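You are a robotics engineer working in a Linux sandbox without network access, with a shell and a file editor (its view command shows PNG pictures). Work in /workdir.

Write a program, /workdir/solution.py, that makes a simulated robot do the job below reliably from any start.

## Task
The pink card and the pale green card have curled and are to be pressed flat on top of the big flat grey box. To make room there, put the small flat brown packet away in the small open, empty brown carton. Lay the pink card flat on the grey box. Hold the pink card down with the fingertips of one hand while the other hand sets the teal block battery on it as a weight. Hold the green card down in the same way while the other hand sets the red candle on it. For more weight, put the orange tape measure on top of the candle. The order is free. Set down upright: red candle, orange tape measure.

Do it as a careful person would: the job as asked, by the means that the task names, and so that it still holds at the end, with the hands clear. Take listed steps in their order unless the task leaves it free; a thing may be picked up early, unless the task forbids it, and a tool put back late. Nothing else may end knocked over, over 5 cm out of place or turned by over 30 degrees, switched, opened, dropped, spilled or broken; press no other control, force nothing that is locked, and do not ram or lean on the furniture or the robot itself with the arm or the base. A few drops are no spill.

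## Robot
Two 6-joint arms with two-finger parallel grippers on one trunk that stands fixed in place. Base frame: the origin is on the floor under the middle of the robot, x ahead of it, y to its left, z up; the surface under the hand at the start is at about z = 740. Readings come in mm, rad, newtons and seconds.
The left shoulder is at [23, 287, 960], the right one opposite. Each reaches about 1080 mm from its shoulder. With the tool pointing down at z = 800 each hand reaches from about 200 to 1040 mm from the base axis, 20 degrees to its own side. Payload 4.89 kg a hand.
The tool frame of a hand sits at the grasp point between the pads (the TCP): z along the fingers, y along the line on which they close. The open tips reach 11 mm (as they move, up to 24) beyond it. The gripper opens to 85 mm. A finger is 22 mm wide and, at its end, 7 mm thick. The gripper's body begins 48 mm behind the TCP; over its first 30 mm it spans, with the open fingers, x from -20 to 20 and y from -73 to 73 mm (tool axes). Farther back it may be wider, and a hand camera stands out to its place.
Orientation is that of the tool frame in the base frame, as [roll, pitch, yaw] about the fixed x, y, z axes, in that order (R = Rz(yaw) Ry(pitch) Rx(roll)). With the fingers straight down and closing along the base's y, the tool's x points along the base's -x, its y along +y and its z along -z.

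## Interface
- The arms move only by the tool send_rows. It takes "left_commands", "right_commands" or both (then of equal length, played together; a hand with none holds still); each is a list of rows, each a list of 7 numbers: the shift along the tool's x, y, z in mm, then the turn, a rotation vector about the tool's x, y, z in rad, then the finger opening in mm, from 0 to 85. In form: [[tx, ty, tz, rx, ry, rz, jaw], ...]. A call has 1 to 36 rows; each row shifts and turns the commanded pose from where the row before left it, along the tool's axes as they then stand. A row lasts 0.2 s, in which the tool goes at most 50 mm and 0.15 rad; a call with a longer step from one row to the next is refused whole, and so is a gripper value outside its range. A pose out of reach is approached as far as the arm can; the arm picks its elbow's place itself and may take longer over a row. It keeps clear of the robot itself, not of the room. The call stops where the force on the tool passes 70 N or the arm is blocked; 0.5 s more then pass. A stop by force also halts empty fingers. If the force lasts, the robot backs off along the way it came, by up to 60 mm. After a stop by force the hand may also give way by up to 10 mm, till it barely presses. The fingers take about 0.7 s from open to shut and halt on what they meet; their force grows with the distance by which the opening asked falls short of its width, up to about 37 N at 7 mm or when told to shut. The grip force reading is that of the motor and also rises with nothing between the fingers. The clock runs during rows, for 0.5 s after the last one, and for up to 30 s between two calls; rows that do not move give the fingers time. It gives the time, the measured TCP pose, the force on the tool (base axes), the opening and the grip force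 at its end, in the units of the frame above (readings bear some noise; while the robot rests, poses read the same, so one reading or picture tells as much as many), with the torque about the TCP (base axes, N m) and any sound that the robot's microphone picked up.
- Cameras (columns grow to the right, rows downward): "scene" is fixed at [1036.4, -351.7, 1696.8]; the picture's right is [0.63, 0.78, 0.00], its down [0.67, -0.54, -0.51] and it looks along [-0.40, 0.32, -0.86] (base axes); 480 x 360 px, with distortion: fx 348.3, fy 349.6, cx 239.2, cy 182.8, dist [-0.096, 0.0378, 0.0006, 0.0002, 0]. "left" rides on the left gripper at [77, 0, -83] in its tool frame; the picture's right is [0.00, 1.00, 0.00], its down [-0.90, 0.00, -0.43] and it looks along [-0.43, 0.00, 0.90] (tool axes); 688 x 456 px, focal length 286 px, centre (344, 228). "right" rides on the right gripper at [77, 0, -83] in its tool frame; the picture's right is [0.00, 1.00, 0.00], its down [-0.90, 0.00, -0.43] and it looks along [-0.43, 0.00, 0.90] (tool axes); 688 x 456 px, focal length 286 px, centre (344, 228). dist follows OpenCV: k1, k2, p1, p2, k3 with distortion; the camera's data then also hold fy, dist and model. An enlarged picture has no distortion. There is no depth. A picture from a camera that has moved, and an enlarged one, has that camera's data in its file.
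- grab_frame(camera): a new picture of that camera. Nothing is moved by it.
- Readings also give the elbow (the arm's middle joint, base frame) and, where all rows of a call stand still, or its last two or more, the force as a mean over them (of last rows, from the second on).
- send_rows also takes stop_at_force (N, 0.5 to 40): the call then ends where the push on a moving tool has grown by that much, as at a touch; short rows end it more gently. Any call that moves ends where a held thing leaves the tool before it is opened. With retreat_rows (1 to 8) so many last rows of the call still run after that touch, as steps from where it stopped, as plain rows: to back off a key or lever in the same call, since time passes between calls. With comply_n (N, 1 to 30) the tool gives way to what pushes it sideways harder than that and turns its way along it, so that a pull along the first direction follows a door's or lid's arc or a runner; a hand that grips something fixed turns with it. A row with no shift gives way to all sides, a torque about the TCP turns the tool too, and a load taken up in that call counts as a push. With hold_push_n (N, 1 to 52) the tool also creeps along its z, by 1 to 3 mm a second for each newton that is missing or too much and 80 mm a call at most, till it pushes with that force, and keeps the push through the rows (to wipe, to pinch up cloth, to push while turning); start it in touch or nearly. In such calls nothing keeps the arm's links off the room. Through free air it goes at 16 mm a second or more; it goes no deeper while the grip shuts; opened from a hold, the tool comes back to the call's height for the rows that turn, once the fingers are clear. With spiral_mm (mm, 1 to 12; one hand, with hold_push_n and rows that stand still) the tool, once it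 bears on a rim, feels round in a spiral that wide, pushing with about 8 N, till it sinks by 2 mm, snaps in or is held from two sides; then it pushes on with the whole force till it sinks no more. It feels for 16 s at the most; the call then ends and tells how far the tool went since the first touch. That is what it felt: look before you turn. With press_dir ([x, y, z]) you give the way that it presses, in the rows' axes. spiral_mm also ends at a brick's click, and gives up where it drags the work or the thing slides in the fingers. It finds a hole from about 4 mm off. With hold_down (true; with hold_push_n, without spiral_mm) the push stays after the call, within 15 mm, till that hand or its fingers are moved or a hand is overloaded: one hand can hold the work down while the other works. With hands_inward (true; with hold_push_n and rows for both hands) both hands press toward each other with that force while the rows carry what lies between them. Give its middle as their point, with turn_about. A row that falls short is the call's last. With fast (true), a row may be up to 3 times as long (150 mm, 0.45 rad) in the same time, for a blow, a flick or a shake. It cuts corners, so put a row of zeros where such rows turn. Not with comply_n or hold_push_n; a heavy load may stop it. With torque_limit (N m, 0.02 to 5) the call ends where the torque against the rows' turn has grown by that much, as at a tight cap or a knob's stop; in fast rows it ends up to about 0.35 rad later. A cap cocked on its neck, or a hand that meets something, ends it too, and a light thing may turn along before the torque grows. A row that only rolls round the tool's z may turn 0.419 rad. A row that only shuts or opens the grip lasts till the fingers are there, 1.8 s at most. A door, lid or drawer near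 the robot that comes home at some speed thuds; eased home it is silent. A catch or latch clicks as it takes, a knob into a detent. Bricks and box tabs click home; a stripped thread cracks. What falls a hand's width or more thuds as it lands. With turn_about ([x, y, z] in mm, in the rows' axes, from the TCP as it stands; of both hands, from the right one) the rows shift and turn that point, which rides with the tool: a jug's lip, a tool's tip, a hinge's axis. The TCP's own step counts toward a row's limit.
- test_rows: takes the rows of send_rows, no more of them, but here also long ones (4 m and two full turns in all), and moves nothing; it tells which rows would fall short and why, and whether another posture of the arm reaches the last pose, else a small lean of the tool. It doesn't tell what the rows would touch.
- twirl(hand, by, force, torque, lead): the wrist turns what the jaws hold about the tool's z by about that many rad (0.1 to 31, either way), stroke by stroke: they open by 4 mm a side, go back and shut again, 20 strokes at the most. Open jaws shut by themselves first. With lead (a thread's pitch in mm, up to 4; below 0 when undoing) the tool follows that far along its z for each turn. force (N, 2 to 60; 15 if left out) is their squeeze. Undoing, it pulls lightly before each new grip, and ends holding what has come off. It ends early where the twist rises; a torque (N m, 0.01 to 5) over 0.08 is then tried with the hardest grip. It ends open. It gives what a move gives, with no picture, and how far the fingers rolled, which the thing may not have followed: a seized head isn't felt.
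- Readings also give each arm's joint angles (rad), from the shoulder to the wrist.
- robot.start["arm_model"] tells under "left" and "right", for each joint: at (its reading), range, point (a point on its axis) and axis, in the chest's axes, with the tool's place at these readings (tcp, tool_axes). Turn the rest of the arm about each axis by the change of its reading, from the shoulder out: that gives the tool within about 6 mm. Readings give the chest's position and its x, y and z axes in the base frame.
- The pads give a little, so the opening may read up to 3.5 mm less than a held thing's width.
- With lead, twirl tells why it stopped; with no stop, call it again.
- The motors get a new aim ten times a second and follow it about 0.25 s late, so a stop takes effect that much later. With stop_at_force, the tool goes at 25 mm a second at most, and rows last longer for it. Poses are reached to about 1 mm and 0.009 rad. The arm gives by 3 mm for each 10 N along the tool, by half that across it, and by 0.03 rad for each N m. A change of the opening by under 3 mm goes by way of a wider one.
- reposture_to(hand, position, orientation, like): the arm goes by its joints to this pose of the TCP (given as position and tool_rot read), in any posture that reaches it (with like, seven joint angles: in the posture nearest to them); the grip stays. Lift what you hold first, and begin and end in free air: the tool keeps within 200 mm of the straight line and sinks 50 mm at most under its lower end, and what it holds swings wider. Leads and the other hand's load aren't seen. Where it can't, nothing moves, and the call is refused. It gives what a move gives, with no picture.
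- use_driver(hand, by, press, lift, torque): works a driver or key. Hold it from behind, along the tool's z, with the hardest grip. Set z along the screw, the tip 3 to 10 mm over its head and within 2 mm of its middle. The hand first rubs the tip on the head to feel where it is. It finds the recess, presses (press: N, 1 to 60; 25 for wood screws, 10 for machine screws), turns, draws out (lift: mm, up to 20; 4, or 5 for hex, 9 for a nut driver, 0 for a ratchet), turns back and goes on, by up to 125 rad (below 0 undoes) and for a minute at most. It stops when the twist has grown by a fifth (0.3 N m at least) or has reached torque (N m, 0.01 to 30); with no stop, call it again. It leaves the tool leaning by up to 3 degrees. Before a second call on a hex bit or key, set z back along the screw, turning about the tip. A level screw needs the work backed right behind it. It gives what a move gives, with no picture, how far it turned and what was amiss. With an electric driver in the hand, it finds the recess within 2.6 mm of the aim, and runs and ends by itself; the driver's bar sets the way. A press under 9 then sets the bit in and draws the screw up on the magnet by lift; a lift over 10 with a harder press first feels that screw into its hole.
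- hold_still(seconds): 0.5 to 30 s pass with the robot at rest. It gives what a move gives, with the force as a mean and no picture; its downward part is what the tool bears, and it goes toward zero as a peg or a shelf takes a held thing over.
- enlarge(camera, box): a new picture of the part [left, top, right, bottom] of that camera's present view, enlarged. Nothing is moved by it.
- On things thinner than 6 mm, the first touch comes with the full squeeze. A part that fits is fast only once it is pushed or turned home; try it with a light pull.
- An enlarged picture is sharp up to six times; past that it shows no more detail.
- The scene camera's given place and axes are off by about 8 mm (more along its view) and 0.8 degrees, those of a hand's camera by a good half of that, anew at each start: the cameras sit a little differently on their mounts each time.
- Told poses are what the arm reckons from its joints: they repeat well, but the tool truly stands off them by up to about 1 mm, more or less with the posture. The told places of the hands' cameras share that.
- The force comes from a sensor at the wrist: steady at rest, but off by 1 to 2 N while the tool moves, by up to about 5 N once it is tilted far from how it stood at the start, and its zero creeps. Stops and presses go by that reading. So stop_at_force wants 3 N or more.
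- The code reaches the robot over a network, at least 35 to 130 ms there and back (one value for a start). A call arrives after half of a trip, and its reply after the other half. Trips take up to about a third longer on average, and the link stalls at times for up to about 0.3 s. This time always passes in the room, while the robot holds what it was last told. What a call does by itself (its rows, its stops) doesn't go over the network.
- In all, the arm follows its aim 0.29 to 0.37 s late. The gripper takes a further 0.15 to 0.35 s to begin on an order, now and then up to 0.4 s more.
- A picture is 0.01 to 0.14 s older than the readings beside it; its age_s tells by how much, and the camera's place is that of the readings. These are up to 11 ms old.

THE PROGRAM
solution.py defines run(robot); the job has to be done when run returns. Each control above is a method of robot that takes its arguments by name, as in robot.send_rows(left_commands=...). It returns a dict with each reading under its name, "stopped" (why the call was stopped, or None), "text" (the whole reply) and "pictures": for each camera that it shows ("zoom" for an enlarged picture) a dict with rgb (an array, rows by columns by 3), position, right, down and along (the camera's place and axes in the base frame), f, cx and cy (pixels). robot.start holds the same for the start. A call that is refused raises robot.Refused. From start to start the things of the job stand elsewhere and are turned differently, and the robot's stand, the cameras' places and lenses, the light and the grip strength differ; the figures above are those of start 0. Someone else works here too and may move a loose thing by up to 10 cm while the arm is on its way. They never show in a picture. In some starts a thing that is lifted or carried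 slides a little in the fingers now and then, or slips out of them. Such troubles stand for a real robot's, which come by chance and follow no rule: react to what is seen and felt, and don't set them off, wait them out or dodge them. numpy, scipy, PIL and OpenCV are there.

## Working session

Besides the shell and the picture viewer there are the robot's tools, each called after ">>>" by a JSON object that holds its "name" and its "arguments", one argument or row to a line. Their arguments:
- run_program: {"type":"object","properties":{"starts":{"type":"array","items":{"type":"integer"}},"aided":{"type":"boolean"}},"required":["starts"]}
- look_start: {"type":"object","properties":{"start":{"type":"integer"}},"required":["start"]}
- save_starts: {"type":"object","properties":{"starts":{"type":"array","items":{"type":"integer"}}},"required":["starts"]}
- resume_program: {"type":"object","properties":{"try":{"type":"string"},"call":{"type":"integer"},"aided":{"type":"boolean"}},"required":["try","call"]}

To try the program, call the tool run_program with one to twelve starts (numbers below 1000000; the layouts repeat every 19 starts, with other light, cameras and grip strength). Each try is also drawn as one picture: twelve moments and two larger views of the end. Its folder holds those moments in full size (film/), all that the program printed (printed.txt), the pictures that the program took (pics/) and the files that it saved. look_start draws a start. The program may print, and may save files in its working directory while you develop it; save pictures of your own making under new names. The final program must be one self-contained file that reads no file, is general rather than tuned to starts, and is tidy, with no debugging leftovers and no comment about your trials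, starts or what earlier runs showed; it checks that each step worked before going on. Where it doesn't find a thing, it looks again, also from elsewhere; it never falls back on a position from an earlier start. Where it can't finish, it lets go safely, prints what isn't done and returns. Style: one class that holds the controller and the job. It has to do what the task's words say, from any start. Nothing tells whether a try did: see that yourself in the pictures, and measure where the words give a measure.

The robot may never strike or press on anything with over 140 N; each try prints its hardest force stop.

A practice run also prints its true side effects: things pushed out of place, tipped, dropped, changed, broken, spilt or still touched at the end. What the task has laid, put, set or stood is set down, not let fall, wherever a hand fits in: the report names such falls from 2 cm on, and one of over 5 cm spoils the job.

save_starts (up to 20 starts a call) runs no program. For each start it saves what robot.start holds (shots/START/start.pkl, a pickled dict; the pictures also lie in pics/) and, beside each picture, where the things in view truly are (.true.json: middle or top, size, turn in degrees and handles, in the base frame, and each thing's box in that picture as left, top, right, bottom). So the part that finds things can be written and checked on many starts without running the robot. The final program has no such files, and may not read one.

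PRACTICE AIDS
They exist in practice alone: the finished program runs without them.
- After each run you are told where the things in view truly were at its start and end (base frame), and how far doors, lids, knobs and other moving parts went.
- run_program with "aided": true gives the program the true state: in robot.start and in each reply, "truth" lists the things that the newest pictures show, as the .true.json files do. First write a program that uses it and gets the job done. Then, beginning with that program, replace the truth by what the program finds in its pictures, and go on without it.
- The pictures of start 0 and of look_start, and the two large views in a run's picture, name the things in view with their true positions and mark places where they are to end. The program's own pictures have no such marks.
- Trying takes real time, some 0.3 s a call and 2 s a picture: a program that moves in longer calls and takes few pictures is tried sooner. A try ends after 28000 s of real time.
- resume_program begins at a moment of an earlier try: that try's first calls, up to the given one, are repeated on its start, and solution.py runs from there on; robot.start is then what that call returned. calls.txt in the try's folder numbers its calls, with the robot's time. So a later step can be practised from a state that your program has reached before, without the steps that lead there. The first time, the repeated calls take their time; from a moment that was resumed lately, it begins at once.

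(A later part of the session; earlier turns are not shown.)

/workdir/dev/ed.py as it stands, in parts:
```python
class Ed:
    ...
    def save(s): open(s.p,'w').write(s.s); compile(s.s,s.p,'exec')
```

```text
truly, parts that move: sewing machine hand wheel turns from 0 (shut) to 360 (open) degrees: -0 at the start, -0 to -0 on the way, -0 at the end; sewing machine winder spindle turns from 0 (shut) to 360 (open) degrees: -0 at the start, -0 to -0 on the way, -0 at the end; small brown carton left flap turns from 0 (shut) to 150 (open) degrees: 100.1 at the start, 100.1 to 100.1 on the way, 100.1 at the end; sewing machine bobbin winder slides from 0 (shut) to 12 (open) mm: 0 at the start, 0 to 0 on the way, 0 at the end; sewing machine stitch dial turns from 0 (shut) to 144 (open) degrees: 0 at the start, 0 to 0 on the way, 0 at the end; sewing machine reverse button slides from 0 (shut) to 3 (open) mm: -0 at the start, -0 to -0 on the way, -0 at the end; recipe tin lid turns from 0 (shut) to 100 (open) degrees: -0 at the start, -0 to -0 on the way, -0 at the end; small white box front flap turns from 0 (shut) to 150 (open) degrees: 92 at the start, 92 to 92 on the way, 92 at the end
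The job is done.

start 182: the program ran to its end; ended at 397 s after 183 calls; force stops 0; side effects: none; picture: runs/025_start182/film.png
truly, at the start (base frame, mm): flat packet middle [813.0, 127.0, 839.0], turned -94.0 degrees; small brown carton inside top [560.0, -360.0, 744.0], turned 0.0 degrees; index card middle [435.0, -100.0, 852.0], turned 0.0 degrees; box of napkin rings middle [873.0, 123.0, 785.0], turned -4.0 degrees; teal nine volt battery middle [420.0, 360.0, 748.0], turned -90.0 degrees; green index card middle [930.0, 49.0, 830.0], turned -94.0 degrees; red pillar candle middle [770.0, 365.0, 775.0], turned -42.0 degrees; orange tape measure middle [575.0, -163.0, 774.0], turned 159.0 degrees; sewing machine winder spindle middle [590.0, 454.0, 1046.0], turned to -0.0 degrees (shut 0.0, open 360.0); sewing machine bobbin winder middle [590.0, 462.0, 1043.0], slid to 0.0 (shut 0.0, open 12.0); sewing machine hand wheel middle [615.0, 391.0, 980.0], turned to -0.0 degrees (shut 0.0, open 360.0); sewing machine stitch dial middle [537.0, 473.0, 980.0], turned to 0.0 degrees (shut 0.0, open 144.0); sewing machine reverse button middle [547.0, 431.0, 875.0], slid to -0.0 (shut 0.0, open 3.0); sewing machine start and stop button middle [544.0, 476.0, 875.0], slid to -0.0 (shut 0.0, open 3.0); sewing machine power switch middle [572.0, 395.0, 825.0], slid to 0.0 (shut 0.0, open 14.0); sewing machine middle [594.0, 596.0, 908.0], turned -86.0 degrees
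truly, at the end (base frame, mm): flat packet middle [560.0, -388.0, 775.0], turned 180.0 degrees; small brown carton inside top [560.0, -360.0, 744.0], turned 0.0 degrees; index card middle [858.0, 157.0, 831.0], turned 40.0 degrees; box of napkin rings middle [873.0, 123.0, 785.0], turned -4.0 degrees; teal nine volt battery middle [865.0, 164.0, 841.0], turned -125.0 degrees; green index card middle [930.0, 49.0, 830.0], turned -94.0 degrees; red pillar candle middle [927.0, 62.0, 866.0], turned -152.0 degrees; orange tape measure middle [928.0, 63.0, 935.0], turned -36.0 degrees; sewing machine winder spindle middle [590.0, 454.0, 1046.0], turned to -0.0 degrees (shut 0.0, open 360.0); sewing machine bobbin winder middle [590.0, 462.0, 1043.0], slid to 0.0 (shut 0.0, open 12.0); computer tower disc tray middle [476.0, -615.0, 1064.0], slid to 0.0 (shut 0.0, open 140.0); computer tower eject button middle [419.0, -671.0, 1042.0], slid to -0.0 (shut 0.0, open 3.0); sewing machine hand wheel middle [615.0, 391.0, 980.0], turned to -0.0 degrees (shut 0.0, open 360.0); computer tower power button middle [417.0, -616.0, 920.0], slid to -0.0 (shut 0.0, open 3.0); small brown carton left flap middle [495.0, -360.0, 885.0], turned to 100.1 degrees (shut 0.0, open 150.0); sewing machine middle [594.0, 596.0, 908.0], turned -86.0 degrees
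truly, parts that move: sewing machine winder spindle turns from 0 (shut) to 360 (open) degrees: -0 at the start, -0 to -0 on the way, -0 at the end; sewing machine bobbin winder slides from 0 (shut) to 12 (open) mm: 0 at the start, 0 to 0 on the way, 0 at the end; sewing machine hand wheel turns from 0 (shut) to 360 (open) degrees: -0 at the start, -0 to -0 on the way, -0 at the end; sewing machine stitch dial turns from 0 (shut) to 144 (open) degrees: 0 at the start, 0 to 0 on the way, 0 at the end; sewing machine reverse button slides from 0 (shut) to 3 (open) mm: -0 at the start, -0 to -0 on the way, -0 at the end; sewing machine start and stop button slides from 0 (shut) to 3 (open) mm: -0 at the start, -0 to -0 on the way, -0 at the end; sewing machine power switch slides from 0 (shut) to 14 (open) mm: 0 at the start, 0 to 0 on the way, 0 at the end; small brown carton left flap turns from 0 (shut) to 150 (open) degrees: 100.1 at the start, 100.1 to 100.1 on the way, 100.1 at the end
The job is done.

start 183: the program ran to its end; ended at 415 s after 203 calls; force stops 0; side effects: none; picture: runs/025_start183/film.png
truly, at the start (base frame, mm): flat packet middle [662.0, 76.0, 839.0], turned -174.0 degrees; small brown carton inside top [560.0, -360.0, 744.0], turned 0.0 degrees; index card middle [435.0, -100.0, 852.0], turned 0.0 degrees; box of napkin rings middle [668.0, 16.0, 785.0], turned -84.0 degrees; teal nine volt battery middle [420.0, 360.0, 748.0], turned -90.0 degrees; green index card middle [605.0, -53.0, 830.0], turned -174.0 degrees; red pillar candle middle [769.0, 356.0, 775.0], turned 140.0 degrees; orange tape measure middle [566.0, -199.0, 774.0], turned -162.0 degrees; sewing machine winder spindle middle [590.0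, 454.0, 1046.0], turned to -0.0 degrees (shut 0.0, open 360.0); sewing machine hand wheel middle [615.0, 391.0, 980.0], turned to -0.0 degrees (shut 0.0, open 360.0); sewing machine bobbin winder middle [590.0, 462.0, 1043.0], slid to 0.0 (shut 0.0, open 12.0); sewing machine stitch dial middle [537.0, 473.0, 980.0], turned to 0.0 degrees (shut 0.0, open 144.0); small brown carton left flap middle [496.0, -360.0, 885.0], turned to 100.1 degrees (shut 0.0, open 150.0); recipe tin lid middle [445.0, -100.0, 843.0], turned to -0.0 degrees (shut 0.0, open 100.0); sewing machine reverse button middle [547.0, 431.0, 875.0], slid to -0.0 (shut 0.0, open 3.0); sewing machine start and stop button middle [544.0, 476.0, 875.0], slid to -0.0 (shut 0.0, open 3.0)
truly, at the end (base frame, mm): flat packet middle [558.0, -371.0, 775.0], turned 0.0 degrees; small brown carton inside top [559.0, -361.0, 744.0], turned 0.0 degrees; index card middle [639.0, 78.0, 831.0], turned 8.0 degrees; box of napkin rings middle [668.0, 16.0, 785.0], turned -84.0 degrees; teal nine volt battery middle [627.0, 75.0, 841.0], turned -7.0 degrees; green index card middle [605.0, -53.0, 830.0], turned -174.0 degrees; red pillar candle middle [591.0, -53.0, 866.0], turned 116.0 degrees; orange tape measure middle [592.0, -53.0, 935.0], turned -144.0 degrees; sewing machine winder spindle middle [590.0, 454.0, 1046.0], turned to -0.0 degrees (shut 0.0, open 360.0); sewing machine bobbin winder middle [590.0, 462.0, 1043.0], slid to 0.0 (shut 0.0, open 12.0); sewing machine hand wheel middle [615.0, 391.0, 980.0], turned to -0.0 degrees (shut 0.0, open 360.0); small brown carton left flap middle [494.0, -360.0, 885.0], turned to 100.1 degrees (shut 0.0, open 150.0); computer tower middle [627.0, -612.0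, 928.0], turned -89.0 degrees; sewing machine middle [594.0, 596.0, 908.0], turned -86.0 degrees
truly, parts that move: sewing machine winder spindle turns from 0 (shut) to 360 (open) degrees: -0 at the start, -0 to -0 on the way, -0 at the end; sewing machine hand wheel turns from 0 (shut) to 360 (open) degrees: -0 at the start, -0 to -0 on the way, -0 at the end; sewing machine bobbin winder slides from 0 (shut) to 12 (open) mm: 0 at the start, 0 to 0 on the way, 0 at the end; sewing machine stitch dial turns from 0 (shut) to 144 (open) degrees: 0 at the start, 0 to 0 on the way, 0 at the end; small brown carton left flap turns from 0 (shut) to 150 (open) degrees: 100.1 at the start, 100.1 to 100.1 on the way, 100.1 at the end; recipe tin lid turns from 0 (shut) to 100 (open) degrees: -0 at the start, -0 to -0 on the way, -0 at the end; sewing machine reverse button slides from 0 (shut) to 3 (open) mm: -0 at the start, -0 to -0 on the way, -0 at the end; sewing machine start and stop button slides from 0 (shut) to 3 (open) mm: -0 at the start, -0 to -0 on the way, -0 at the end
the packet slipped out of the fingers
the packet cannot be found
the candle slipped out of the fingers
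The job is done.

start 184: the program ran to its end; ended at 337 s after 155 calls; force stops 0; side effects: none; picture: runs/025_start184/film.png
truly, at the start (base frame, mm): flat packet middle [852.0, 11.0, 839.0], turned -84.0 degrees; index card middle [635.0, -100.0, 852.0], turned 0.0 degrees; box of napkin rings middle [912.0, 18.0, 785.0], turned 6.0 degrees; teal nine volt battery middle [620.0, 360.0, 748.0], turned -90.0 degrees; green index card middle [982.0, -45.0, 830.0], turned -84.0 degrees; red pillar candle middle [745.0, 273.0, 775.0], turned -8.0 degrees; orange tape measure middle [903.0, -221.0, 774.0], turned -164.0 degrees; sewing machine winder spindle middle [790.0, 454.0, 1046.0], turned to -0.0 degrees (shut 0.0, open 360.0); sewing machine bobbin winder middle [790.0, 462.0, 1043.0], slid to 0.0 (shut 0.0, open 12.0); sewing machine stitch dial middle [737.0, 473.0, 980.0], turned to 0.0 degrees (shut 0.0, open 144.0); sewing machine hand wheel middle [815.0, 391.0, 980.0], turned to -0.0 degrees (shut 0.0, open 360.0); recipe tin lid middle [645.0, -100.0, 843.0], turned to -0.0 degrees (shut 0.0, open 100.0); small white box front flap middle [550.0, 209.0, 864.0], turned to 92.0 degrees (shut 0.0, open 150.0); small brown carton left flap middle [696.0, -360.0, 885.0], turned to 100.1 degrees (shut 0.0, open 150.0); sewing machine reverse button middle [747.0, 431.0, 875.0], slid to -0.0 (shut 0.0, open 3.0); sewing machine start and stop button middle [744.0, 476.0, 875.0], slid to -0.0 (shut 0.0, open 3.0)
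truly, at the end (base frame, mm): flat packet middle [760.0, -397.0, 775.0], turned 180.0 degrees; index card middle [863.0, 43.0, 831.0], turned 21.0 degrees; box of napkin rings middle [912.0, 18.0, 785.0], turned 6.0 degrees; teal nine volt battery middle [880.0, 49.0, 841.0], turned -144.0 degrees; green index card middle [982.0, -44.0, 830.0], turned -83.0 degrees; red pillar candle middle [979.0, -34.0, 866.0], turned -143.0 degrees; orange tape measure middle [978.0, -36.0, 935.0], turned -83.0 degrees; computer tower disc tray middle [676.0, -615.0, 1064.0], slid to 0.0 (shut 0.0, open 140.0); sewing machine winder spindle middle [790.0, 454.0, 1046.0], turned to -0.0 degrees (shut 0.0, open 360.0); sewing machine bobbin winder middle [790.0, 462.0, 1043.0], slid to 0.0 (shut 0.0, open 12.0); computer tower power button middle [617.0, -616.0, 920.0], slid to -0.0 (shut 0.0, open 3.0); sewing machine hand wheel middle [815.0, 391.0, 980.0], turned to -0.0 degrees (shut 0.0, open 360.0); small brown carton left flap middle [695.0, -360.0, 885.0], turned to 100.1 degrees (shut 0.0, open 150.0)
truly, parts that move: sewing machine winder spindle turns from 0 (shut) to 360 (open) degrees: -0 at the start, -0 to -0 on the way, -0 at the end; sewing machine bobbin winder slides from 0 (shut) to 12 (open) mm: 0 at the start, 0 to 0 on the way, 0 at the end; sewing machine stitch dial turns from 0 (shut) to 144 (open) degrees: 0 at the start, 0 to 0 on the way, 0 at the end; sewing machine hand wheel turns from 0 (shut) to 360 (open) degrees: -0 at the start, -0 to -0 on the way, -0 at the end; recipe tin lid turns from 0 (shut) to 100 (open) degrees: -0 at the start, -0 to -0 on the way, -0 at the end; small white box front flap turns from 0 (shut) to 150 (open) degrees: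 92 at the start, 92 to 92 on the way, 92 at the end; small brown carton left flap turns from 0 (shut) to 150 (open) degrees: 100.1 at the start, 100.1 to 100.1 on the way, 100.1 at the end; sewing machine reverse button slides from 0 (shut) to 3 (open) mm: -0 at the start, -0 to -0 on the way, -0 at the end
The job is done.

start 185: the program ran to its end; ended at 385 s after 165 calls; force stops 0; side effects: none; picture: runs/025_start185/film.png
truly, at the start (base frame, mm): flat packet middle [715.0, -269.0, 839.0], turned 99.0 degrees; small brown carton inside top [510.0, -610.0, 744.0], turned 0.0 degrees; index card middle [385.0, -350.0, 852.0], turned 0.0 degrees; box of napkin rings middle [656.0, -279.0, 785.0], turned -171.0 degrees; teal nine volt battery middle [370.0, 110.0, 748.0], turned -90.0 degrees; green index card middle [584.0, -220.0, 830.0], turned 99.0 degrees; red pillar candle middle [725.0, 139.0, 775.0], turned 151.0 degrees; orange tape measure middle [705.0, -577.0, 774.0], turned -15.0 degrees; sewing machine hand wheel middle [565.0, 141.0, 980.0], turned to -0.0 degrees (shut 0.0, open 360.0); sewing machine stitch dial middle [487.0, 223.0, 980.0], turned to 0.0 degrees (shut 0.0, open 144.0); small brown carton left flap middle [446.0, -610.0, 885.0], turned to 100.1 degrees (shut 0.0, open 150.0); sewing machine reverse button middle [497.0, 181.0, 875.0], slid to -0.0 (shut 0.0, open 3.0); sewing machine power switch middle [522.0, 145.0, 825.0], slid to 0.0 (shut 0.0, open 14.0); recipe tin lid middle [395.0, -350.0, 843.0], turned to -0.0 degrees (shut 0.0, open 100.0); sewing machine start and stop button middle [494.0, 226.0, 875.0], slid to -0.0 (shut 0.0, open 3.0); recipe tin middle [400.0, -350.0, 790.0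], turned -90.0 degrees
truly, at the end (base frame, mm): flat packet middle [510.0, -583.0, 775.0], turned 0.0 degrees; small brown carton inside top [510.0, -610.0, 744.0], turned 0.0 degrees; index card middle [602.0, -342.0, 831.0], turned 3.0 degrees; box of napkin rings middle [656.0, -279.0, 785.0], turned -171.0 degrees; teal nine volt battery middle [588.0, -342.0, 841.0], turned -26.0 degrees; green index card middle [584.0, -220.0, 830.0], turned 99.0 degrees; red pillar candle middle [584.0, -230.0, 866.0], turned 171.0 degrees; orange tape measure middle [584.0, -230.0, 935.0], turned 9.0 degrees; small brown carton left flap middle [445.0, -610.0, 885.0], turned to 100.1 degrees (shut 0.0, open 150.0); recipe tin lid middle [395.0, -350.0, 843.0], turned to -0.0 degrees (shut 0.0, open 100.0); sewing machine bobbin winder middle [540.0, 212.0, 1043.0], slid to 0.0 (shut 0.0, open 12.0); sewing machine presser foot lever middle [556.0, 544.0, 930.0], turned to 0.0 degrees (shut 0.0, open 50.0); sewing machine stitch dial middle [487.0, 223.0, 980.0], turned to 0.0 degrees (shut 0.0, open 144.0); recipe tin middle [400.0, -350.0, 790.0], turned -90.0 degrees; small brown carton middle [510.0, -610.0, 790.0], turned 0.0 degrees; green shaker bottle middle [399.0, 700.0, 931.0], turned -80.0 degrees
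truly, parts that move: sewing machine hand wheel turns from 0 (shut) to 360 (open) degrees: -0 at the start, -0 to -0 on the way, -0 at the end; sewing machine stitch dial turns from 0 (shut) to 144 (open) degrees: 0 at the start, 0 to 0 on the way, 0 at the end; small brown carton left flap turns from 0 (shut) to 150 (open) degrees: 100.1 at the start, 100.1 to 100.1 on the way, 100.1 at the end; sewing machine reverse button slides from 0 (shut) to 3 (open) mm: -0 at the start, -0 to -0 on the way, -0 at the end; sewing machine power switch slides from 0 (shut) to 14 (open) mm: 0 at the start, 0 to 0 on the way, 0 at the end; recipe tin lid turns from 0 (shut) to 100 (open) degrees: -0 at the start, -0 to -0 on the way, -0 at the end; sewing machine start and stop button slides from 0 (shut) to 3 (open) mm: -0 at the start, -0 to -0 on the way, -0 at the end; sewing machine winder spindle turns from 0 (shut) to 360 (open) degrees: -0 at the start, -0 to -0 on the way, -0 at the end
the candle slipped out of the fingers
The job is done.

start 186: the program ran to its end; ended at 320 s after 161 calls; force stops 0; side effects: none; picture: runs/025_start186/film.png
truly, at the start (base frame, mm): flat packet middle [682.0, 69.0, 839.0], turned 170.0 degrees; small brown carton inside top [560.0, -360.0, 744.0], turned 0.0 degrees; index card middle [435.0, -100.0, 852.0], turned 0.0 degrees; box of napkin rings middle [672.0, 10.0, 785.0], turned -100.0 degrees; teal nine volt battery middle [420.0, 360.0, 748.0], turned -90.0 degrees; green index card middle [593.0, -40.0, 830.0], turned 170.0 degrees; red pillar candle middle [737.0, 320.0, 775.0], turned -89.0 degrees; orange tape measure middle [848.0, -248.0, 774.0], turned -169.0 degrees; sewing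 machine hand wheel middle [615.0, 391.0, 980.0], turned to -0.0 degrees (shut 0.0, open 360.0); sewing machine winder spindle middle [590.0, 454.0, 1046.0], turned to -0.0 degrees (shut 0.0, open 360.0); sewing machine bobbin winder middle [590.0, 462.0, 1043.0], slid to 0.0 (shut 0.0, open 12.0); sewing machine stitch dial middle [537.0, 473.0, 980.0], turned to 0.0 degrees (shut 0.0, open 144.0); sewing machine reverse button middle [547.0, 431.0, 875.0], slid to -0.0 (shut 0.0, open 3.0); sewing machine start and stop button middle [544.0, 476.0, 875.0], slid to -0.0 (shut 0.0, open 3.0); sewing machine power switch middle [572.0, 395.0, 825.0], slid to 0.0 (shut 0.0, open 14.0); small brown carton left flap middle [496.0, -360.0, 885.0], turned to 100.1 degrees (shut 0.0, open 150.0)
truly, at the end (base frame, mm): flat packet middle [560.0, -390.0, 775.0], turned 180.0 degrees; index card middle [720.0, 64.0, 831.0], turned 36.0 degrees; box of napkin rings middle [672.0, 10.0, 785.0], turned -100.0 degrees; teal nine volt battery middle [730.0, 70.0, 841.0], turned -144.0 degrees; green index card middle [592.0, -40.0, 830.0], turned 171.0 degrees; red pillar candle middle [606.0, -41.0, 866.0], turned -18.0 degrees; orange tape measure middle [606.0, -42.0, 935.0], turned -145.0 degrees; sewing machine winder spindle middle [590.0, 454.0, 1046.0], turned to -0.0 degrees (shut 0.0, open 360.0); sewing machine bobbin winder middle [590.0, 462.0, 1043.0], slid to 0.0 (shut 0.0, open 12.0); computer tower disc tray middle [476.0, -615.0, 1064.0], slid to 0.0 (shut 0.0, open 140.0); computer tower eject button middle [419.0, -671.0, 1042.0], slid to -0.0 (shut 0.0, open 3.0); sewing machine hand wheel middle [615.0, 391.0, 980.0], turned to -0.0 degrees (shut 0.0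, open 360.0); computer tower power button middle [417.0, -616.0, 920.0], slid to -0.0 (shut 0.0, open 3.0); small brown carton left flap middle [495.0, -360.0, 885.0], turned to 100.1 degrees (shut 0.0, open 150.0); sewing machine middle [594.0, 596.0, 908.0], turned -86.0 degrees; computer tower middle [627.0, -612.0, 928.0], turned -89.0 degrees
truly, parts that move: sewing machine hand wheel turns from 0 (shut) to 360 (open) degrees: -0 at the start, -0 to -0 on the way, -0 at the end; sewing machine winder spindle turns from 0 (shut) to 360 (open) degrees: -0 at the start, -0 to -0 on the way, -0 at the end; sewing machine bobbin winder slides from 0 (shut) to 12 (open) mm: 0 at the start, 0 to 0 on the way, 0 at the end; sewing machine stitch dial turns from 0 (shut) to 144 (open) degrees: 0 at the start, 0 to 0 on the way, 0 at the end; sewing machine reverse button slides from 0 (shut) to 3 (open) mm: -0 at the start, -0 to -0 on the way, -0 at the end; sewing machine start and stop button slides from 0 (shut) to 3 (open) mm: -0 at the start, -0 to -0 on the way, -0 at the end; sewing machine power switch slides from 0 (shut) to 14 (open) mm: 0 at the start, 0 to 0 on the way, 0 at the end; small brown carton left flap turns from 0 (shut) to 150 (open) degrees: 100.1 at the start, 100.1 to 100.1 on the way, 100.1 at the end
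The job is done.

start 187: the program ran to its end; ended at 328 s after 152 calls; force stops 0; side effects: none; picture: runs/025_start187/film.png
truly, at the start (base frame, mm): flat packet middle [810.0, 52.0, 839.0], turned 87.0 degrees; small brown carton inside top [510.0, -410.0, 744.0], turned 0.0 degrees; index card middle [385.0, -150.0, 852.0], turned 0.0 degrees; box of napkin rings middle [750.0, 55.0, 785.0], turned 177.0 degrees; teal nine volt battery middle [370.0, 310.0, 748.0], turned -90.0 degrees; green index card middle [692.0, 128.0, 830.0], turned 87.0 degrees; red pillar candle middle [632.0, 265.0, 775.0], turned 156.0 degrees; orange tape measure middle [525.0, -167.0, 774.0], turned -84.0 degrees; sewing machine hand wheel middle [565.0, 341.0, 980.0], turned to -0.0 degrees (shut 0.0, open 360.0); sewing machine winder spindle middle [540.0, 404.0, 1046.0], turned to -0.0 degrees (shut 0.0, open 360.0); sewing machine bobbin winder middle [540.0, 412.0, 1043.0], slid to 0.0 (shut 0.0, open 12.0); sewing machine stitch dial middle [487.0, 423.0, 980.0], turned to 0.0 degrees (shut 0.0, open 144.0); sewing machine reverse button middle [497.0, 381.0, 875.0], slid to -0.0 (shut 0.0, open 3.0); sewing machine start and stop button middle [494.0, 426.0, 875.0], slid to -0.0 (shut 0.0, open 3.0); sewing machine power switch middle [522.0, 345.0, 825.0], slid to 0.0 (shut 0.0, open 14.0); sewing machine middle [544.0, 546.0, 908.0], turned -86.0 degrees
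truly, at the end (base frame, mm): flat packet middle [510.0, -436.0, 775.0], turned 0.0 degrees; small brown carton inside top [510.0, -410.0, 744.0], turned 0.0 degrees; index card middle [689.0, 4.0, 831.0], turned -23.0 degrees; box of napkin rings middle [750.0, 55.0, 785.0], turned 177.0 degrees; teal nine volt battery middle [701.0, 0.0, 841.0], turned 172.0 degrees; green index card middle [692.0, 128.0, 830.0], turned 87.0 degrees; red pillar candle middle [693.0, 139.0, 866.0], turned 108.0 degrees; orange tape measure middle [693.0, 139.0, 935.0], turned -62.0 degrees; sewing machine winder spindle middle [540.0, 404.0, 1046.0], turned to -0.0 degrees (shut 0.0, open 360.0); sewing machine bobbin winder middle [540.0, 412.0, 1043.0], slid to 0.0 (shut 0.0, open 12.0); computer tower disc tray middle [426.0, -665.0, 1064.0], slid to 0.0 (shut 0.0, open 140.0); sewing machine stitch dial middle [487.0, 423.0, 980.0], turned to 0.0 degrees (shut 0.0, open 144.0); sewing machine hand wheel middle [565.0, 341.0, 980.0], turned to -0.0 degrees (shut 0.0, open 360.0); small brown carton left flap middle [446.0, -410.0, 885.0], turned to 100.1 degrees (shut 0.0, open 150.0); sewing machine middle [544.0, 546.0, 908.0], turned -86.0 degrees; computer tower power button middle [367.0, -666.0, 920.0], slid to -0.0 (shut 0.0, open 3.0)
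truly, parts that move: sewing machine hand wheel turns from 0 (shut) to 360 (open) degrees: -0 at the start, -0 to -0 on the way, -0 at the end; sewing machine winder spindle turns from 0 (shut) to 360 (open) degrees: -0 at the start, -0 to -0 on the way, -0 at the end; sewing machine bobbin winder slides from 0 (shut) to 12 (open) mm: 0 at the start, 0 to 0 on the way, 0 at the end; sewing machine stitch dial turns from 0 (shut) to 144 (open) degrees: 0 at the start, 0 to 0 on the way, 0 at the end; sewing machine reverse button slides from 0 (shut) to 3 (open) mm: -0 at the start, -0 to -0 on the way, -0 at the end; sewing machine start and stop button slides from 0 (shut) to 3 (open) mm: -0 at the start, -0 to -0 on the way, -0 at the end; sewing machine power switch slides from 0 (shut) to 14 (open) mm: 0 at the start, 0 to 0 on the way, 0 at the end; small brown carton left flap turns from 0 (shut) to 150 (open) degrees: 100.1 at the start, 100.1 to 100.1 on the way, 100.1 at the end
The job is done.
```

```bash
cd /workdir/runs && for d in 024_start164 025_start180 025_start183 025_start176 025_start186 025_start179; do echo $d; sed -n 34,52p $d/calls.txt | awk '{printf "%s:%s%s ", $1,$2,substr($4,1,1)}'; echo; done; echo; grep -l "packet slipped" 0{11,13,17,19,20,23}_*/printed.txt | while read f; do d=$(dirname $f); echo "$d $(grep -B3 -m1 'packet slipped' $d/log.txt | cut -c1-150 | tr '\n' '|' | sed 's/  */ /g' | cut -c1-420)"; done
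cd /workdir && python - <<'E'
from PIL import Image, ImageDraw
import glob,os
fs=[]
for run in ('025_start180','025_start183'):
    fs+=[f for f in sorted(glob.glob(f'runs/{run}/pics/*.png')) if 44<=int(os.path.basename(f)[:3])<=60][:3]
W,H=516,342
im=Image.new('RGB',(W*3,H*2))
for i,f in enumerate(fs):
    a=Image.open(f).convert('RGB').resize((W,H)); ImageDraw.Draw(a).text((5,5),f[5:],fill=(255,255,0)); im.paste(a,((i%3)*W,(i//3)*H))
im.save('/tmp/s.png')
E
```

```text
024_start164
34:50.9s 35:51.0g 36:51.1g 37:52.2s 38:54.9s 39:56.7s 40:58.5s 41:64.9s 42:65.0g 43:66.1s 44:68.7s 45:70.1s 46:73.0s 47:73.1g 48:76.6s 49:76.7g 50:80.8s 51:80.9g 52:86.5s 
025_start180
34:49.5s 35:49.6g 36:49.7g 37:50.7s 38:53.4s 39:55.1s 40:56.9s 41:64.8s 42:66.4s 43:66.5g 44:67.5s 45:70.9s 46:72.2s 47:75.1s 48:75.2g 49:78.8s 50:78.9g 51:86.8s 52:89.5s 
025_start183
34:51.7s 35:51.8g 36:52.0g 37:53.1s 38:55.8s 39:57.4s 40:59.1s 41:65.8s 42:67.2s 43:71.7s 44:71.8g 45:75.7s 46:75.8g 47:79.8s 48:80.0g 49:87.7s 50:87.8g 51:92.3s 52:97.8s 
025_start176
34:50.1s 35:50.2g 36:50.3g 37:51.5s 38:54.3s 39:55.9s 40:57.6s 41:63.4s 42:63.5g 43:64.7s 44:70.0s 45:72.6s 46:74.0s 47:76.4s 48:76.5g 49:78.9s 50:79.0g 51:82.6s 52:82.7g 
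025_start186
34:54.5s 35:54.6g 36:54.6g 37:56.0h 38:56.0g 39:56.1g 40:57.4h 41:57.4g 42:57.5g 43:60.2s 44:60.2g 45:60.3g 46:61.5s 47:64.3s 48:65.8s 49:67.6s 50:73.4s 51:73.5g 52:74.5s 
025_start179
34:50.8s 35:50.9g 36:50.9g 37:51.9s 38:54.5s 39:55.4s 40:56.5s 41:61.9s 42:62.0g 43:64.9s 44:64.9g 45:67.8s 46:67.9g 47:72.5s 48:72.6g 49:78.6s 50:78.6g 51:78.7g 52:79.6s 

011_start61  63.9 #42 =track_carton <[510.0, -410.0, 840.0] y90 z[0.0, 0.0, 1.0]>| 63.9 #42 =settle 4.47| 65.0 #44 stop: stopped in row 11 (left hand): the held thing left the tool; the commanded pose is now the measured one | ['heard: thud']| 67.6 #44 !! touch_down RuntimeError('the packet slipped out of the fingers') |
011_start70  60.4 #45 =set_jaw 45.00 right <[845.1, -89.6, 854.9] y95 z[-0.04, 0.5, -0.87]> gap 59.9 F[-1.6, 0.9, -1.5]| 62.1 #46 carry right . .| 70.1 #48 stop: stopped in row 35 (right hand): the held thing left the tool; the commanded pose is now the measured one | []| 77.6 #48 !! travel RuntimeError('the packet slipped out of the fingers') |
013_start82  60.3 #39 =set_jaw 45.00 left <[684.8, 143.7, 855.2] y-3 z[0.5, -0.03, -0.86]> gap 60.1 F[0.2, -0.6, 1.3]| 62.1 #40 carry left . .| 62.1 #41 stop: stopped in row 28 (left hand): the held thing left the tool; the commanded pose is now the measured one | []| 68.6 #41 !! travel RuntimeError('the packet slipped out of the fingers') |
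013_start91  56.3 #36 =track packet True <[681.3, 68.0, 839.0] y171 z[0.0, 0.0, 1.0]> [0.54]| 56.3 #36 =settle 1.79| 61.7 #39 =set_jaw 45.00 right <[647.4, 73.9, 856.1] y-10 z[0.5, -0.09, -0.86]> gap 60.0 F[0.7, 0.5, 0.5]| 63.5 #40 !! take RuntimeError('the packet slipped out of the fingers') |
017_start102  58.1 #40 carry right . .| 58.1 #41 stop: None | ['heard: thud']| 67.3 #42 =set_jaw 60.00 right <[546.4, -365.1, 959.8] y165 z[-0.54, -0.34, -0.77]> gap 60.3 F[-1.8, -1.6, -0.3]| 67.3 #42 !! travel RuntimeError('the packet slipped out of the fingers') |
017_start106  55.9 #39 =settle 9.38| 61.6 #42 =set_jaw 45.00 right <[809.8, 98.8, 855.0] y-94 z[0.02, 0.34, -0.94]> gap 60.3 F[-0.5, -0.3, 3.3]| 64.8 #44 =set_jaw 60.00 right <[808.8, 98.0, 909.0] y-94 z[0.02, 0.34, -0.94]> gap 60.0 F[0.0, 1.0, 1.1]| 64.8 #44 !! take RuntimeError('the packet slipped out of the fingers') |
017_start96  67.1 #42 =settle 0.00| 68.3 #44 stop: stopped in row 21 (right hand): the held thing left the tool; the commanded pose is now the measured one | []| 74.4 #45 =set_jaw 60.00 right <[507.1, -410.4, 865.7] y165 z[-0.54, -0.34, -0.77]> gap 60.5 F[-0.9, -2.6, 0.0]| 74.4 #45 !! touch_down RuntimeError('the packet slipped out of the fingers') |
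017_start97  62.7 #40 carry left . .| 62.7 #41 stop: stopped in row 35 (left hand): the held thing left the tool; the commanded pose is now the measured one | ['heard: thud']| 72.5 #42 =set_jaw 60.00 left <[593.2, -289.8, 958.4] y-0 z[-0.05, -0.11, -0.99]> gap 60.5 F[-0.2, 0.1, 0.4]| 72.5 #42 !! travel RuntimeError('the packet slipped out of the fingers') |
019_start114  60.5 #39 =set_jaw 45.00 right <[746.0, 35.9, 855.5] y177 z[0.34, -0.02, -0.94]> gap 60.0 F[0.1, 0.2, 0.0]| 60.5 #40 stop: stopped in row 5 (right hand): the held thing left the tool; the commanded pose is now the measured one | []| 63.7 #41 =set_jaw 60.00 right <[745.4, 34.5, 908.7] y177 z[0.34, -0.02, -0.94]> gap 60.4 F[0.4, 0.3, -0.6]| 63.7 #41 !! take RuntimeError('the packet slipped out of the fingers') |
019_start115  60.8 #39 =set_jaw 45.00 right <[591.2, -91.3, 854.1] y-177 z[0.34, 0.01, -0.94]> gap 60.1 F[0.3, 0.1, 2.0]| 60.8 #40 stop: stopped in row 5 (right hand): the held thing left the tool; the commanded pose is now the measured one | []| 64.1 #41 =set_jaw 60.00 right <[590.9, -91.4, 908.6] y-178 z[0.35, 0.02, -0.94]> gap 60.5 F[-0.1, 0.6, 1.6]| 64.1 #41 !! take RuntimeError('the packet slipped out of the fingers') |
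019_start120  61.6 #40 carry right . .| 61.6 #41 stop: stopped in row 1 (right hand): the held thing left the tool; the commanded pose is now the measured one | []| 63.9 #42 =set_jaw 60.00 right <[690.5, 144.9, 909.1] y177 z[0.34, -0.03, -0.94]> gap 60.2 F[-0.4, -0.6, 0.2]| 63.9 #42 !! travel RuntimeError('the packet slipped out of the fingers') |
019_start125  67.0 #43 carry right . .| 67.0 #44 stop: stopped in row 29 (right hand): the held thing left the tool; the commanded pose is now the measured one | ['heard: thud']| 74.8 #45 =set_jaw 60.00 right <[656.7, -255.0, 939.1] y-164 z[-0.36, -0.19, -0.91]> gap 59.9 F[-1.0, -1.5, 0.3]| 74.8 #45 !! travel RuntimeError('the packet slipped out of the fingers') |
020_start146  78.2 #52 =settle 0.00| 79.3 #54 stop: stopped in row 23 (right hand): the held thing left the tool; the commanded pose is now the measured one | []| 86.2 #55 =set_jaw 60.00 right <[768.2, -327.6, 846.4] y177 z[-0.47, -0.09, -0.88]> gap 60.1 F[0.6, 0.3, 0.5]| 86.2 #55 !! touch_down RuntimeError('the packet slipped out of the fingers') |
020_start147  73.8 #43 =track_carton <[504.0, -610.0, 840.0] y90 z[0.0, 0.0, 1.0]>| 73.8 #43 =settle 0.00| 81.6 #46 =set_jaw 60.00 right <[504.5, -580.5, 840.2] y0 z[-0.39, -0.0, -0.92]> gap 59.8 F[-0.1, -0.6, 0.3]| 81.6 #46 !! touch_down RuntimeError('the packet slipped out of the fingers') |
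020_start149  72.7 #43 =settle 0.00| 73.9 #45 stop: stopped in row 23 (right hand): the held thing left the tool; the commanded pose is now the measured one | []| 80.9 #46 =set_jaw 60.00 right <[507.4, -420.5, 843.6] y166 z[-0.61, -0.24, -0.75]> gap 60.5 F[-1.5, 0.3, 0.4]| 80.9 #46 !! touch_down RuntimeError('the packet slipped out of the fingers') |
020_start151  54.1 #40 carry right . .| 54.1 #41 stop: stopped in row 2 (right hand): the held thing left the tool; the commanded pose is now the measured one | []| 56.6 #42 =set_jaw 60.00 right <[639.5, 82.4, 910.3] y179 z[0.35, -0.01, -0.94]> gap 60.0 F[-0.2, -0.9, 0.2]| 56.6 #42 !! travel RuntimeError('the packet slipped out of the fingers') |
023_start154  59.4 #42 =set_jaw 45.00 left <[667.9, 12.3, 854.9] y90 z[0.0, 0.64, -0.77]> gap 59.8 F[-1.7, -0.6, 0.3]| 59.4 #43 stop: stopped in row 5 (left hand): the held thing left the tool; the commanded pose is now the measured one | []| 63.0 #44 =set_jaw 60.00 left <[668.3, 13.1, 909.3] y90 z[-0.0, 0.65, -0.76]> gap 60.5 F[-1.5, -0.5, 0.1]| 63.0 #44 !! take RuntimeError('the packet slipped out of the fingers') |
023_start161  57.1 #39 =set_jaw 45.00 right <[691.1, -6.5, 854.4] y-90 z[0.0, 0.34, -0.94]> gap 60.1 F[1.6, -0.1, 1.2]| 57.1 #40 stop: stopped in row 5 (right hand): the held thing left the tool; the commanded pose is now the measured one | []| 60.4 #41 =set_jaw 60.00 right <[692.2, -6.6, 908.9] y-91 z[-0.0, 0.34, -0.94]> gap 60.3 F[1.7, 0.3, 0.4]| 60.4 #41 !! take RuntimeError('the packet slipped out of the fingers') |
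023_start162  59.7 #39 =set_jaw 45.00 left <[697.6, 1.0, 855.8] y103 z[-0.11, 0.49, -0.87]> gap 59.9 F[-0.2, 0.1, 0.3]| 61.4 #40 carry left . .| 70.6 #42 =set_jaw 60.00 left <[621.1, -222.9, 943.8] y21 z[-0.27, -0.13, -0.95]> gap 60.5 F[-0.2, -0.1, 0.5]| 70.6 #42 !! travel RuntimeError('the packet slipped out of the fingers') |
```

View /tmp/s.png

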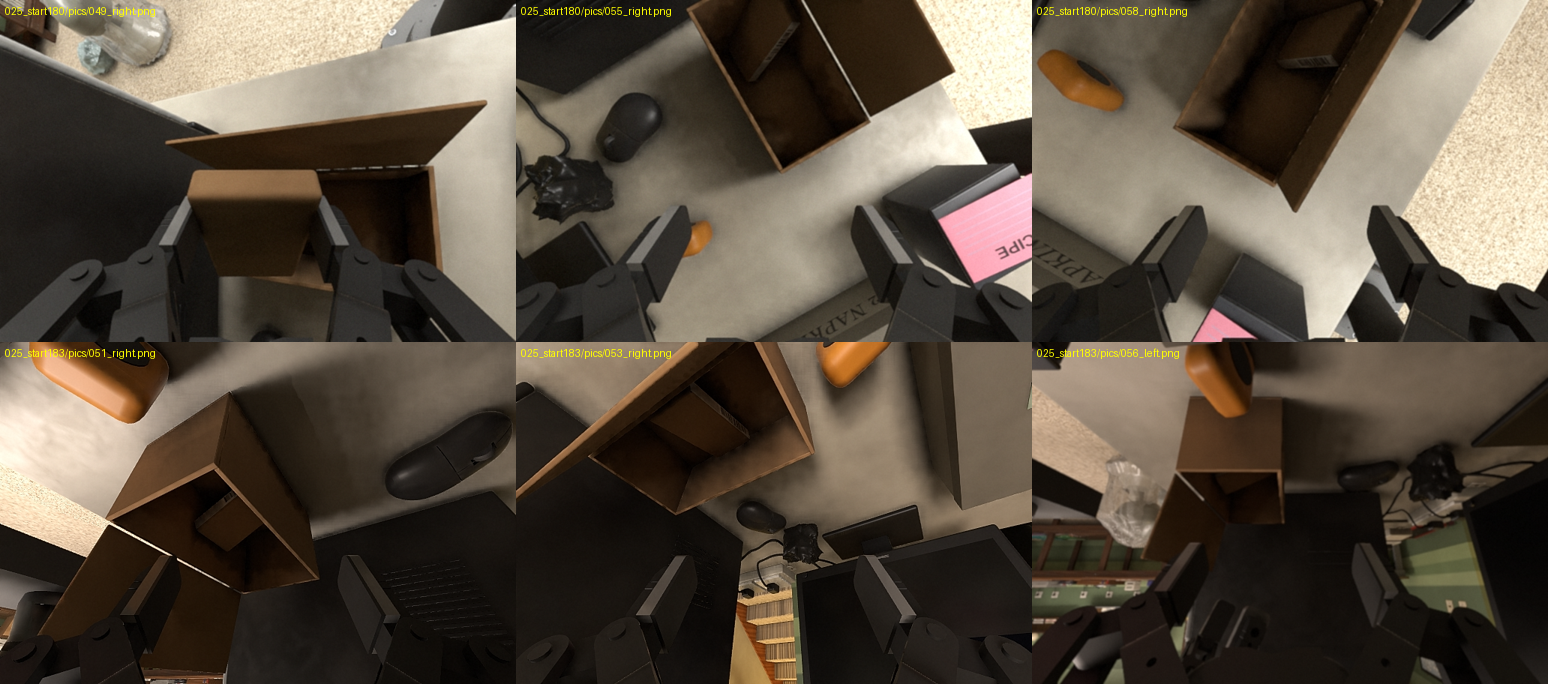

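View /workdir/runs/025_start179/film.png

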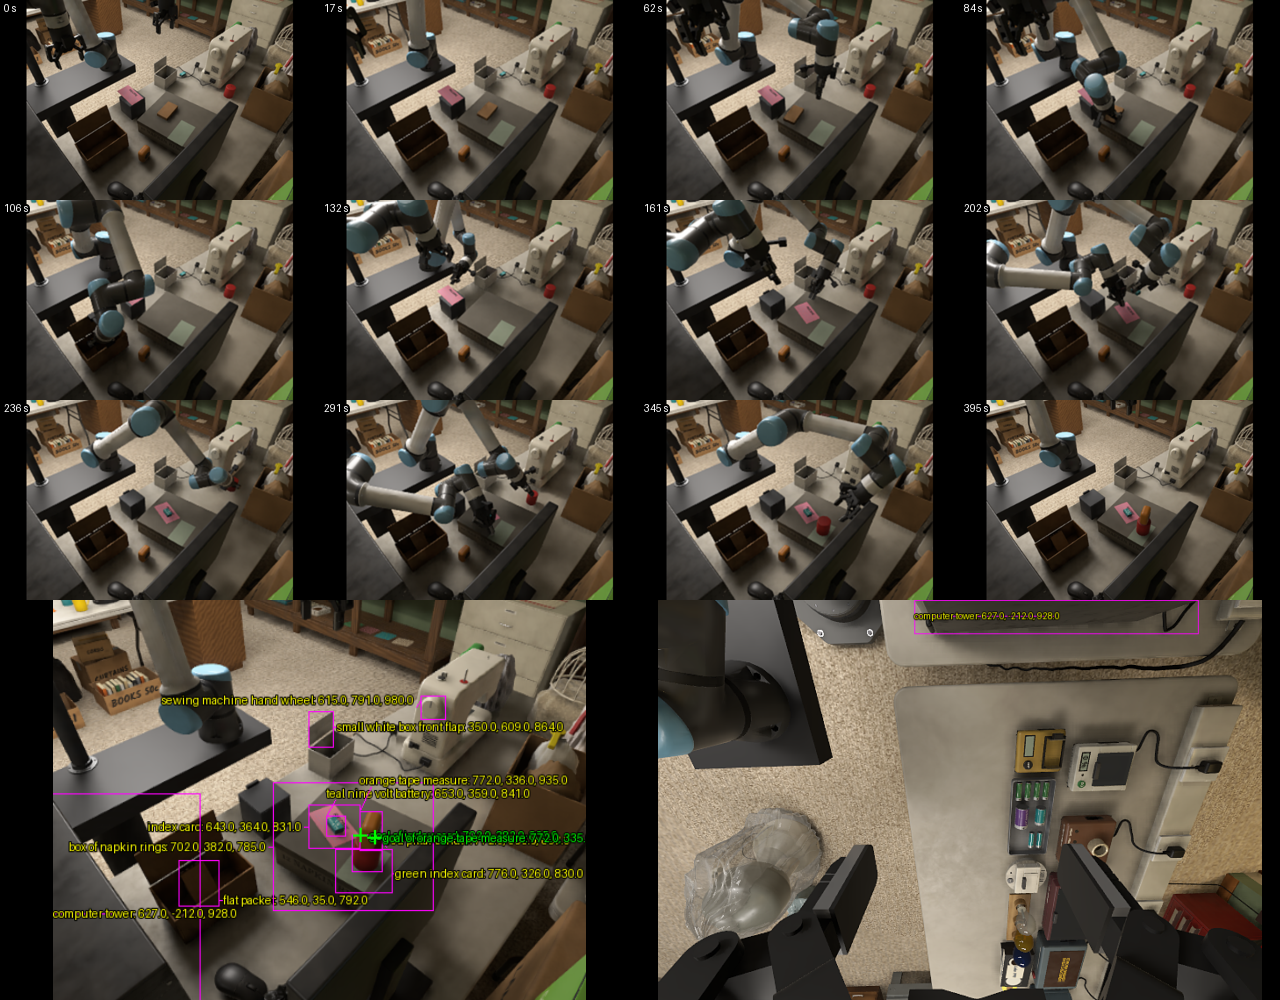

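```bash
cd /workdir && cmp solution.py runs/025_start187/solution.py && echo "same file as the last batch"; grep -c "^class " solution.py; grep -n "truth\|open(\|pickle\|imwrite\|sleep" solution.py; grep -n "print(" solution.py; grep -l slipped runs/025_*/printed.txt | wc -l; grep -c slipped runs/025_*/printed.txt | tr '\n' ' '
python - <<'E'
from PIL import Image, ImageDraw
import glob
fs=[sorted(glob.glob(f'/workdir/runs/025_start{s}/film/*'))for s in range(176,188)]
print(fs[0])
E
```

```text
same file as the last batch
1
1795:            print(trouble)
1839:        print("Not in place: " + ", ".join(missing) if missing else "The job is done.")
5
runs/025_start176/printed.txt:1 runs/025_start177/printed.txt:0 runs/025_start178/printed.txt:0 runs/025_start179/printed.txt:1 runs/025_start180/printed.txt:1 runs/025_start181/printed.txt:0 runs/025_start182/printed.txt:0 runs/025_start183/printed.txt:2 runs/025_start184/printed.txt:0 runs/025_start185/printed.txt:1 runs/025_start186/printed.txt:0 runs/025_start187/printed.txt:0 ['/workdir/runs/025_start176/film/00_0s.png', '/workdir/runs/025_start176/film/01_19s.png', '/workdir/runs/025_start176/film/02_56s.png', '/workdir/runs/025_start176/film/03_76s.png', '/workdir/runs/025_start176/film/04_98s.png', '/workdir/runs/025_start176/film/05_120s.png', '/workdir/runs/025_start176/film/06_139s.png', '/workdir/runs/025_start176/film/07_191s.png', '/workdir/runs/025_start176/film/08_263s.png', '/workdir/runs/025_start176/film/09_317s.png', '/workdir/runs/025_start176/film/10_362s.png', '/workdir/runs/025_start176/film/11_421s.png']
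```

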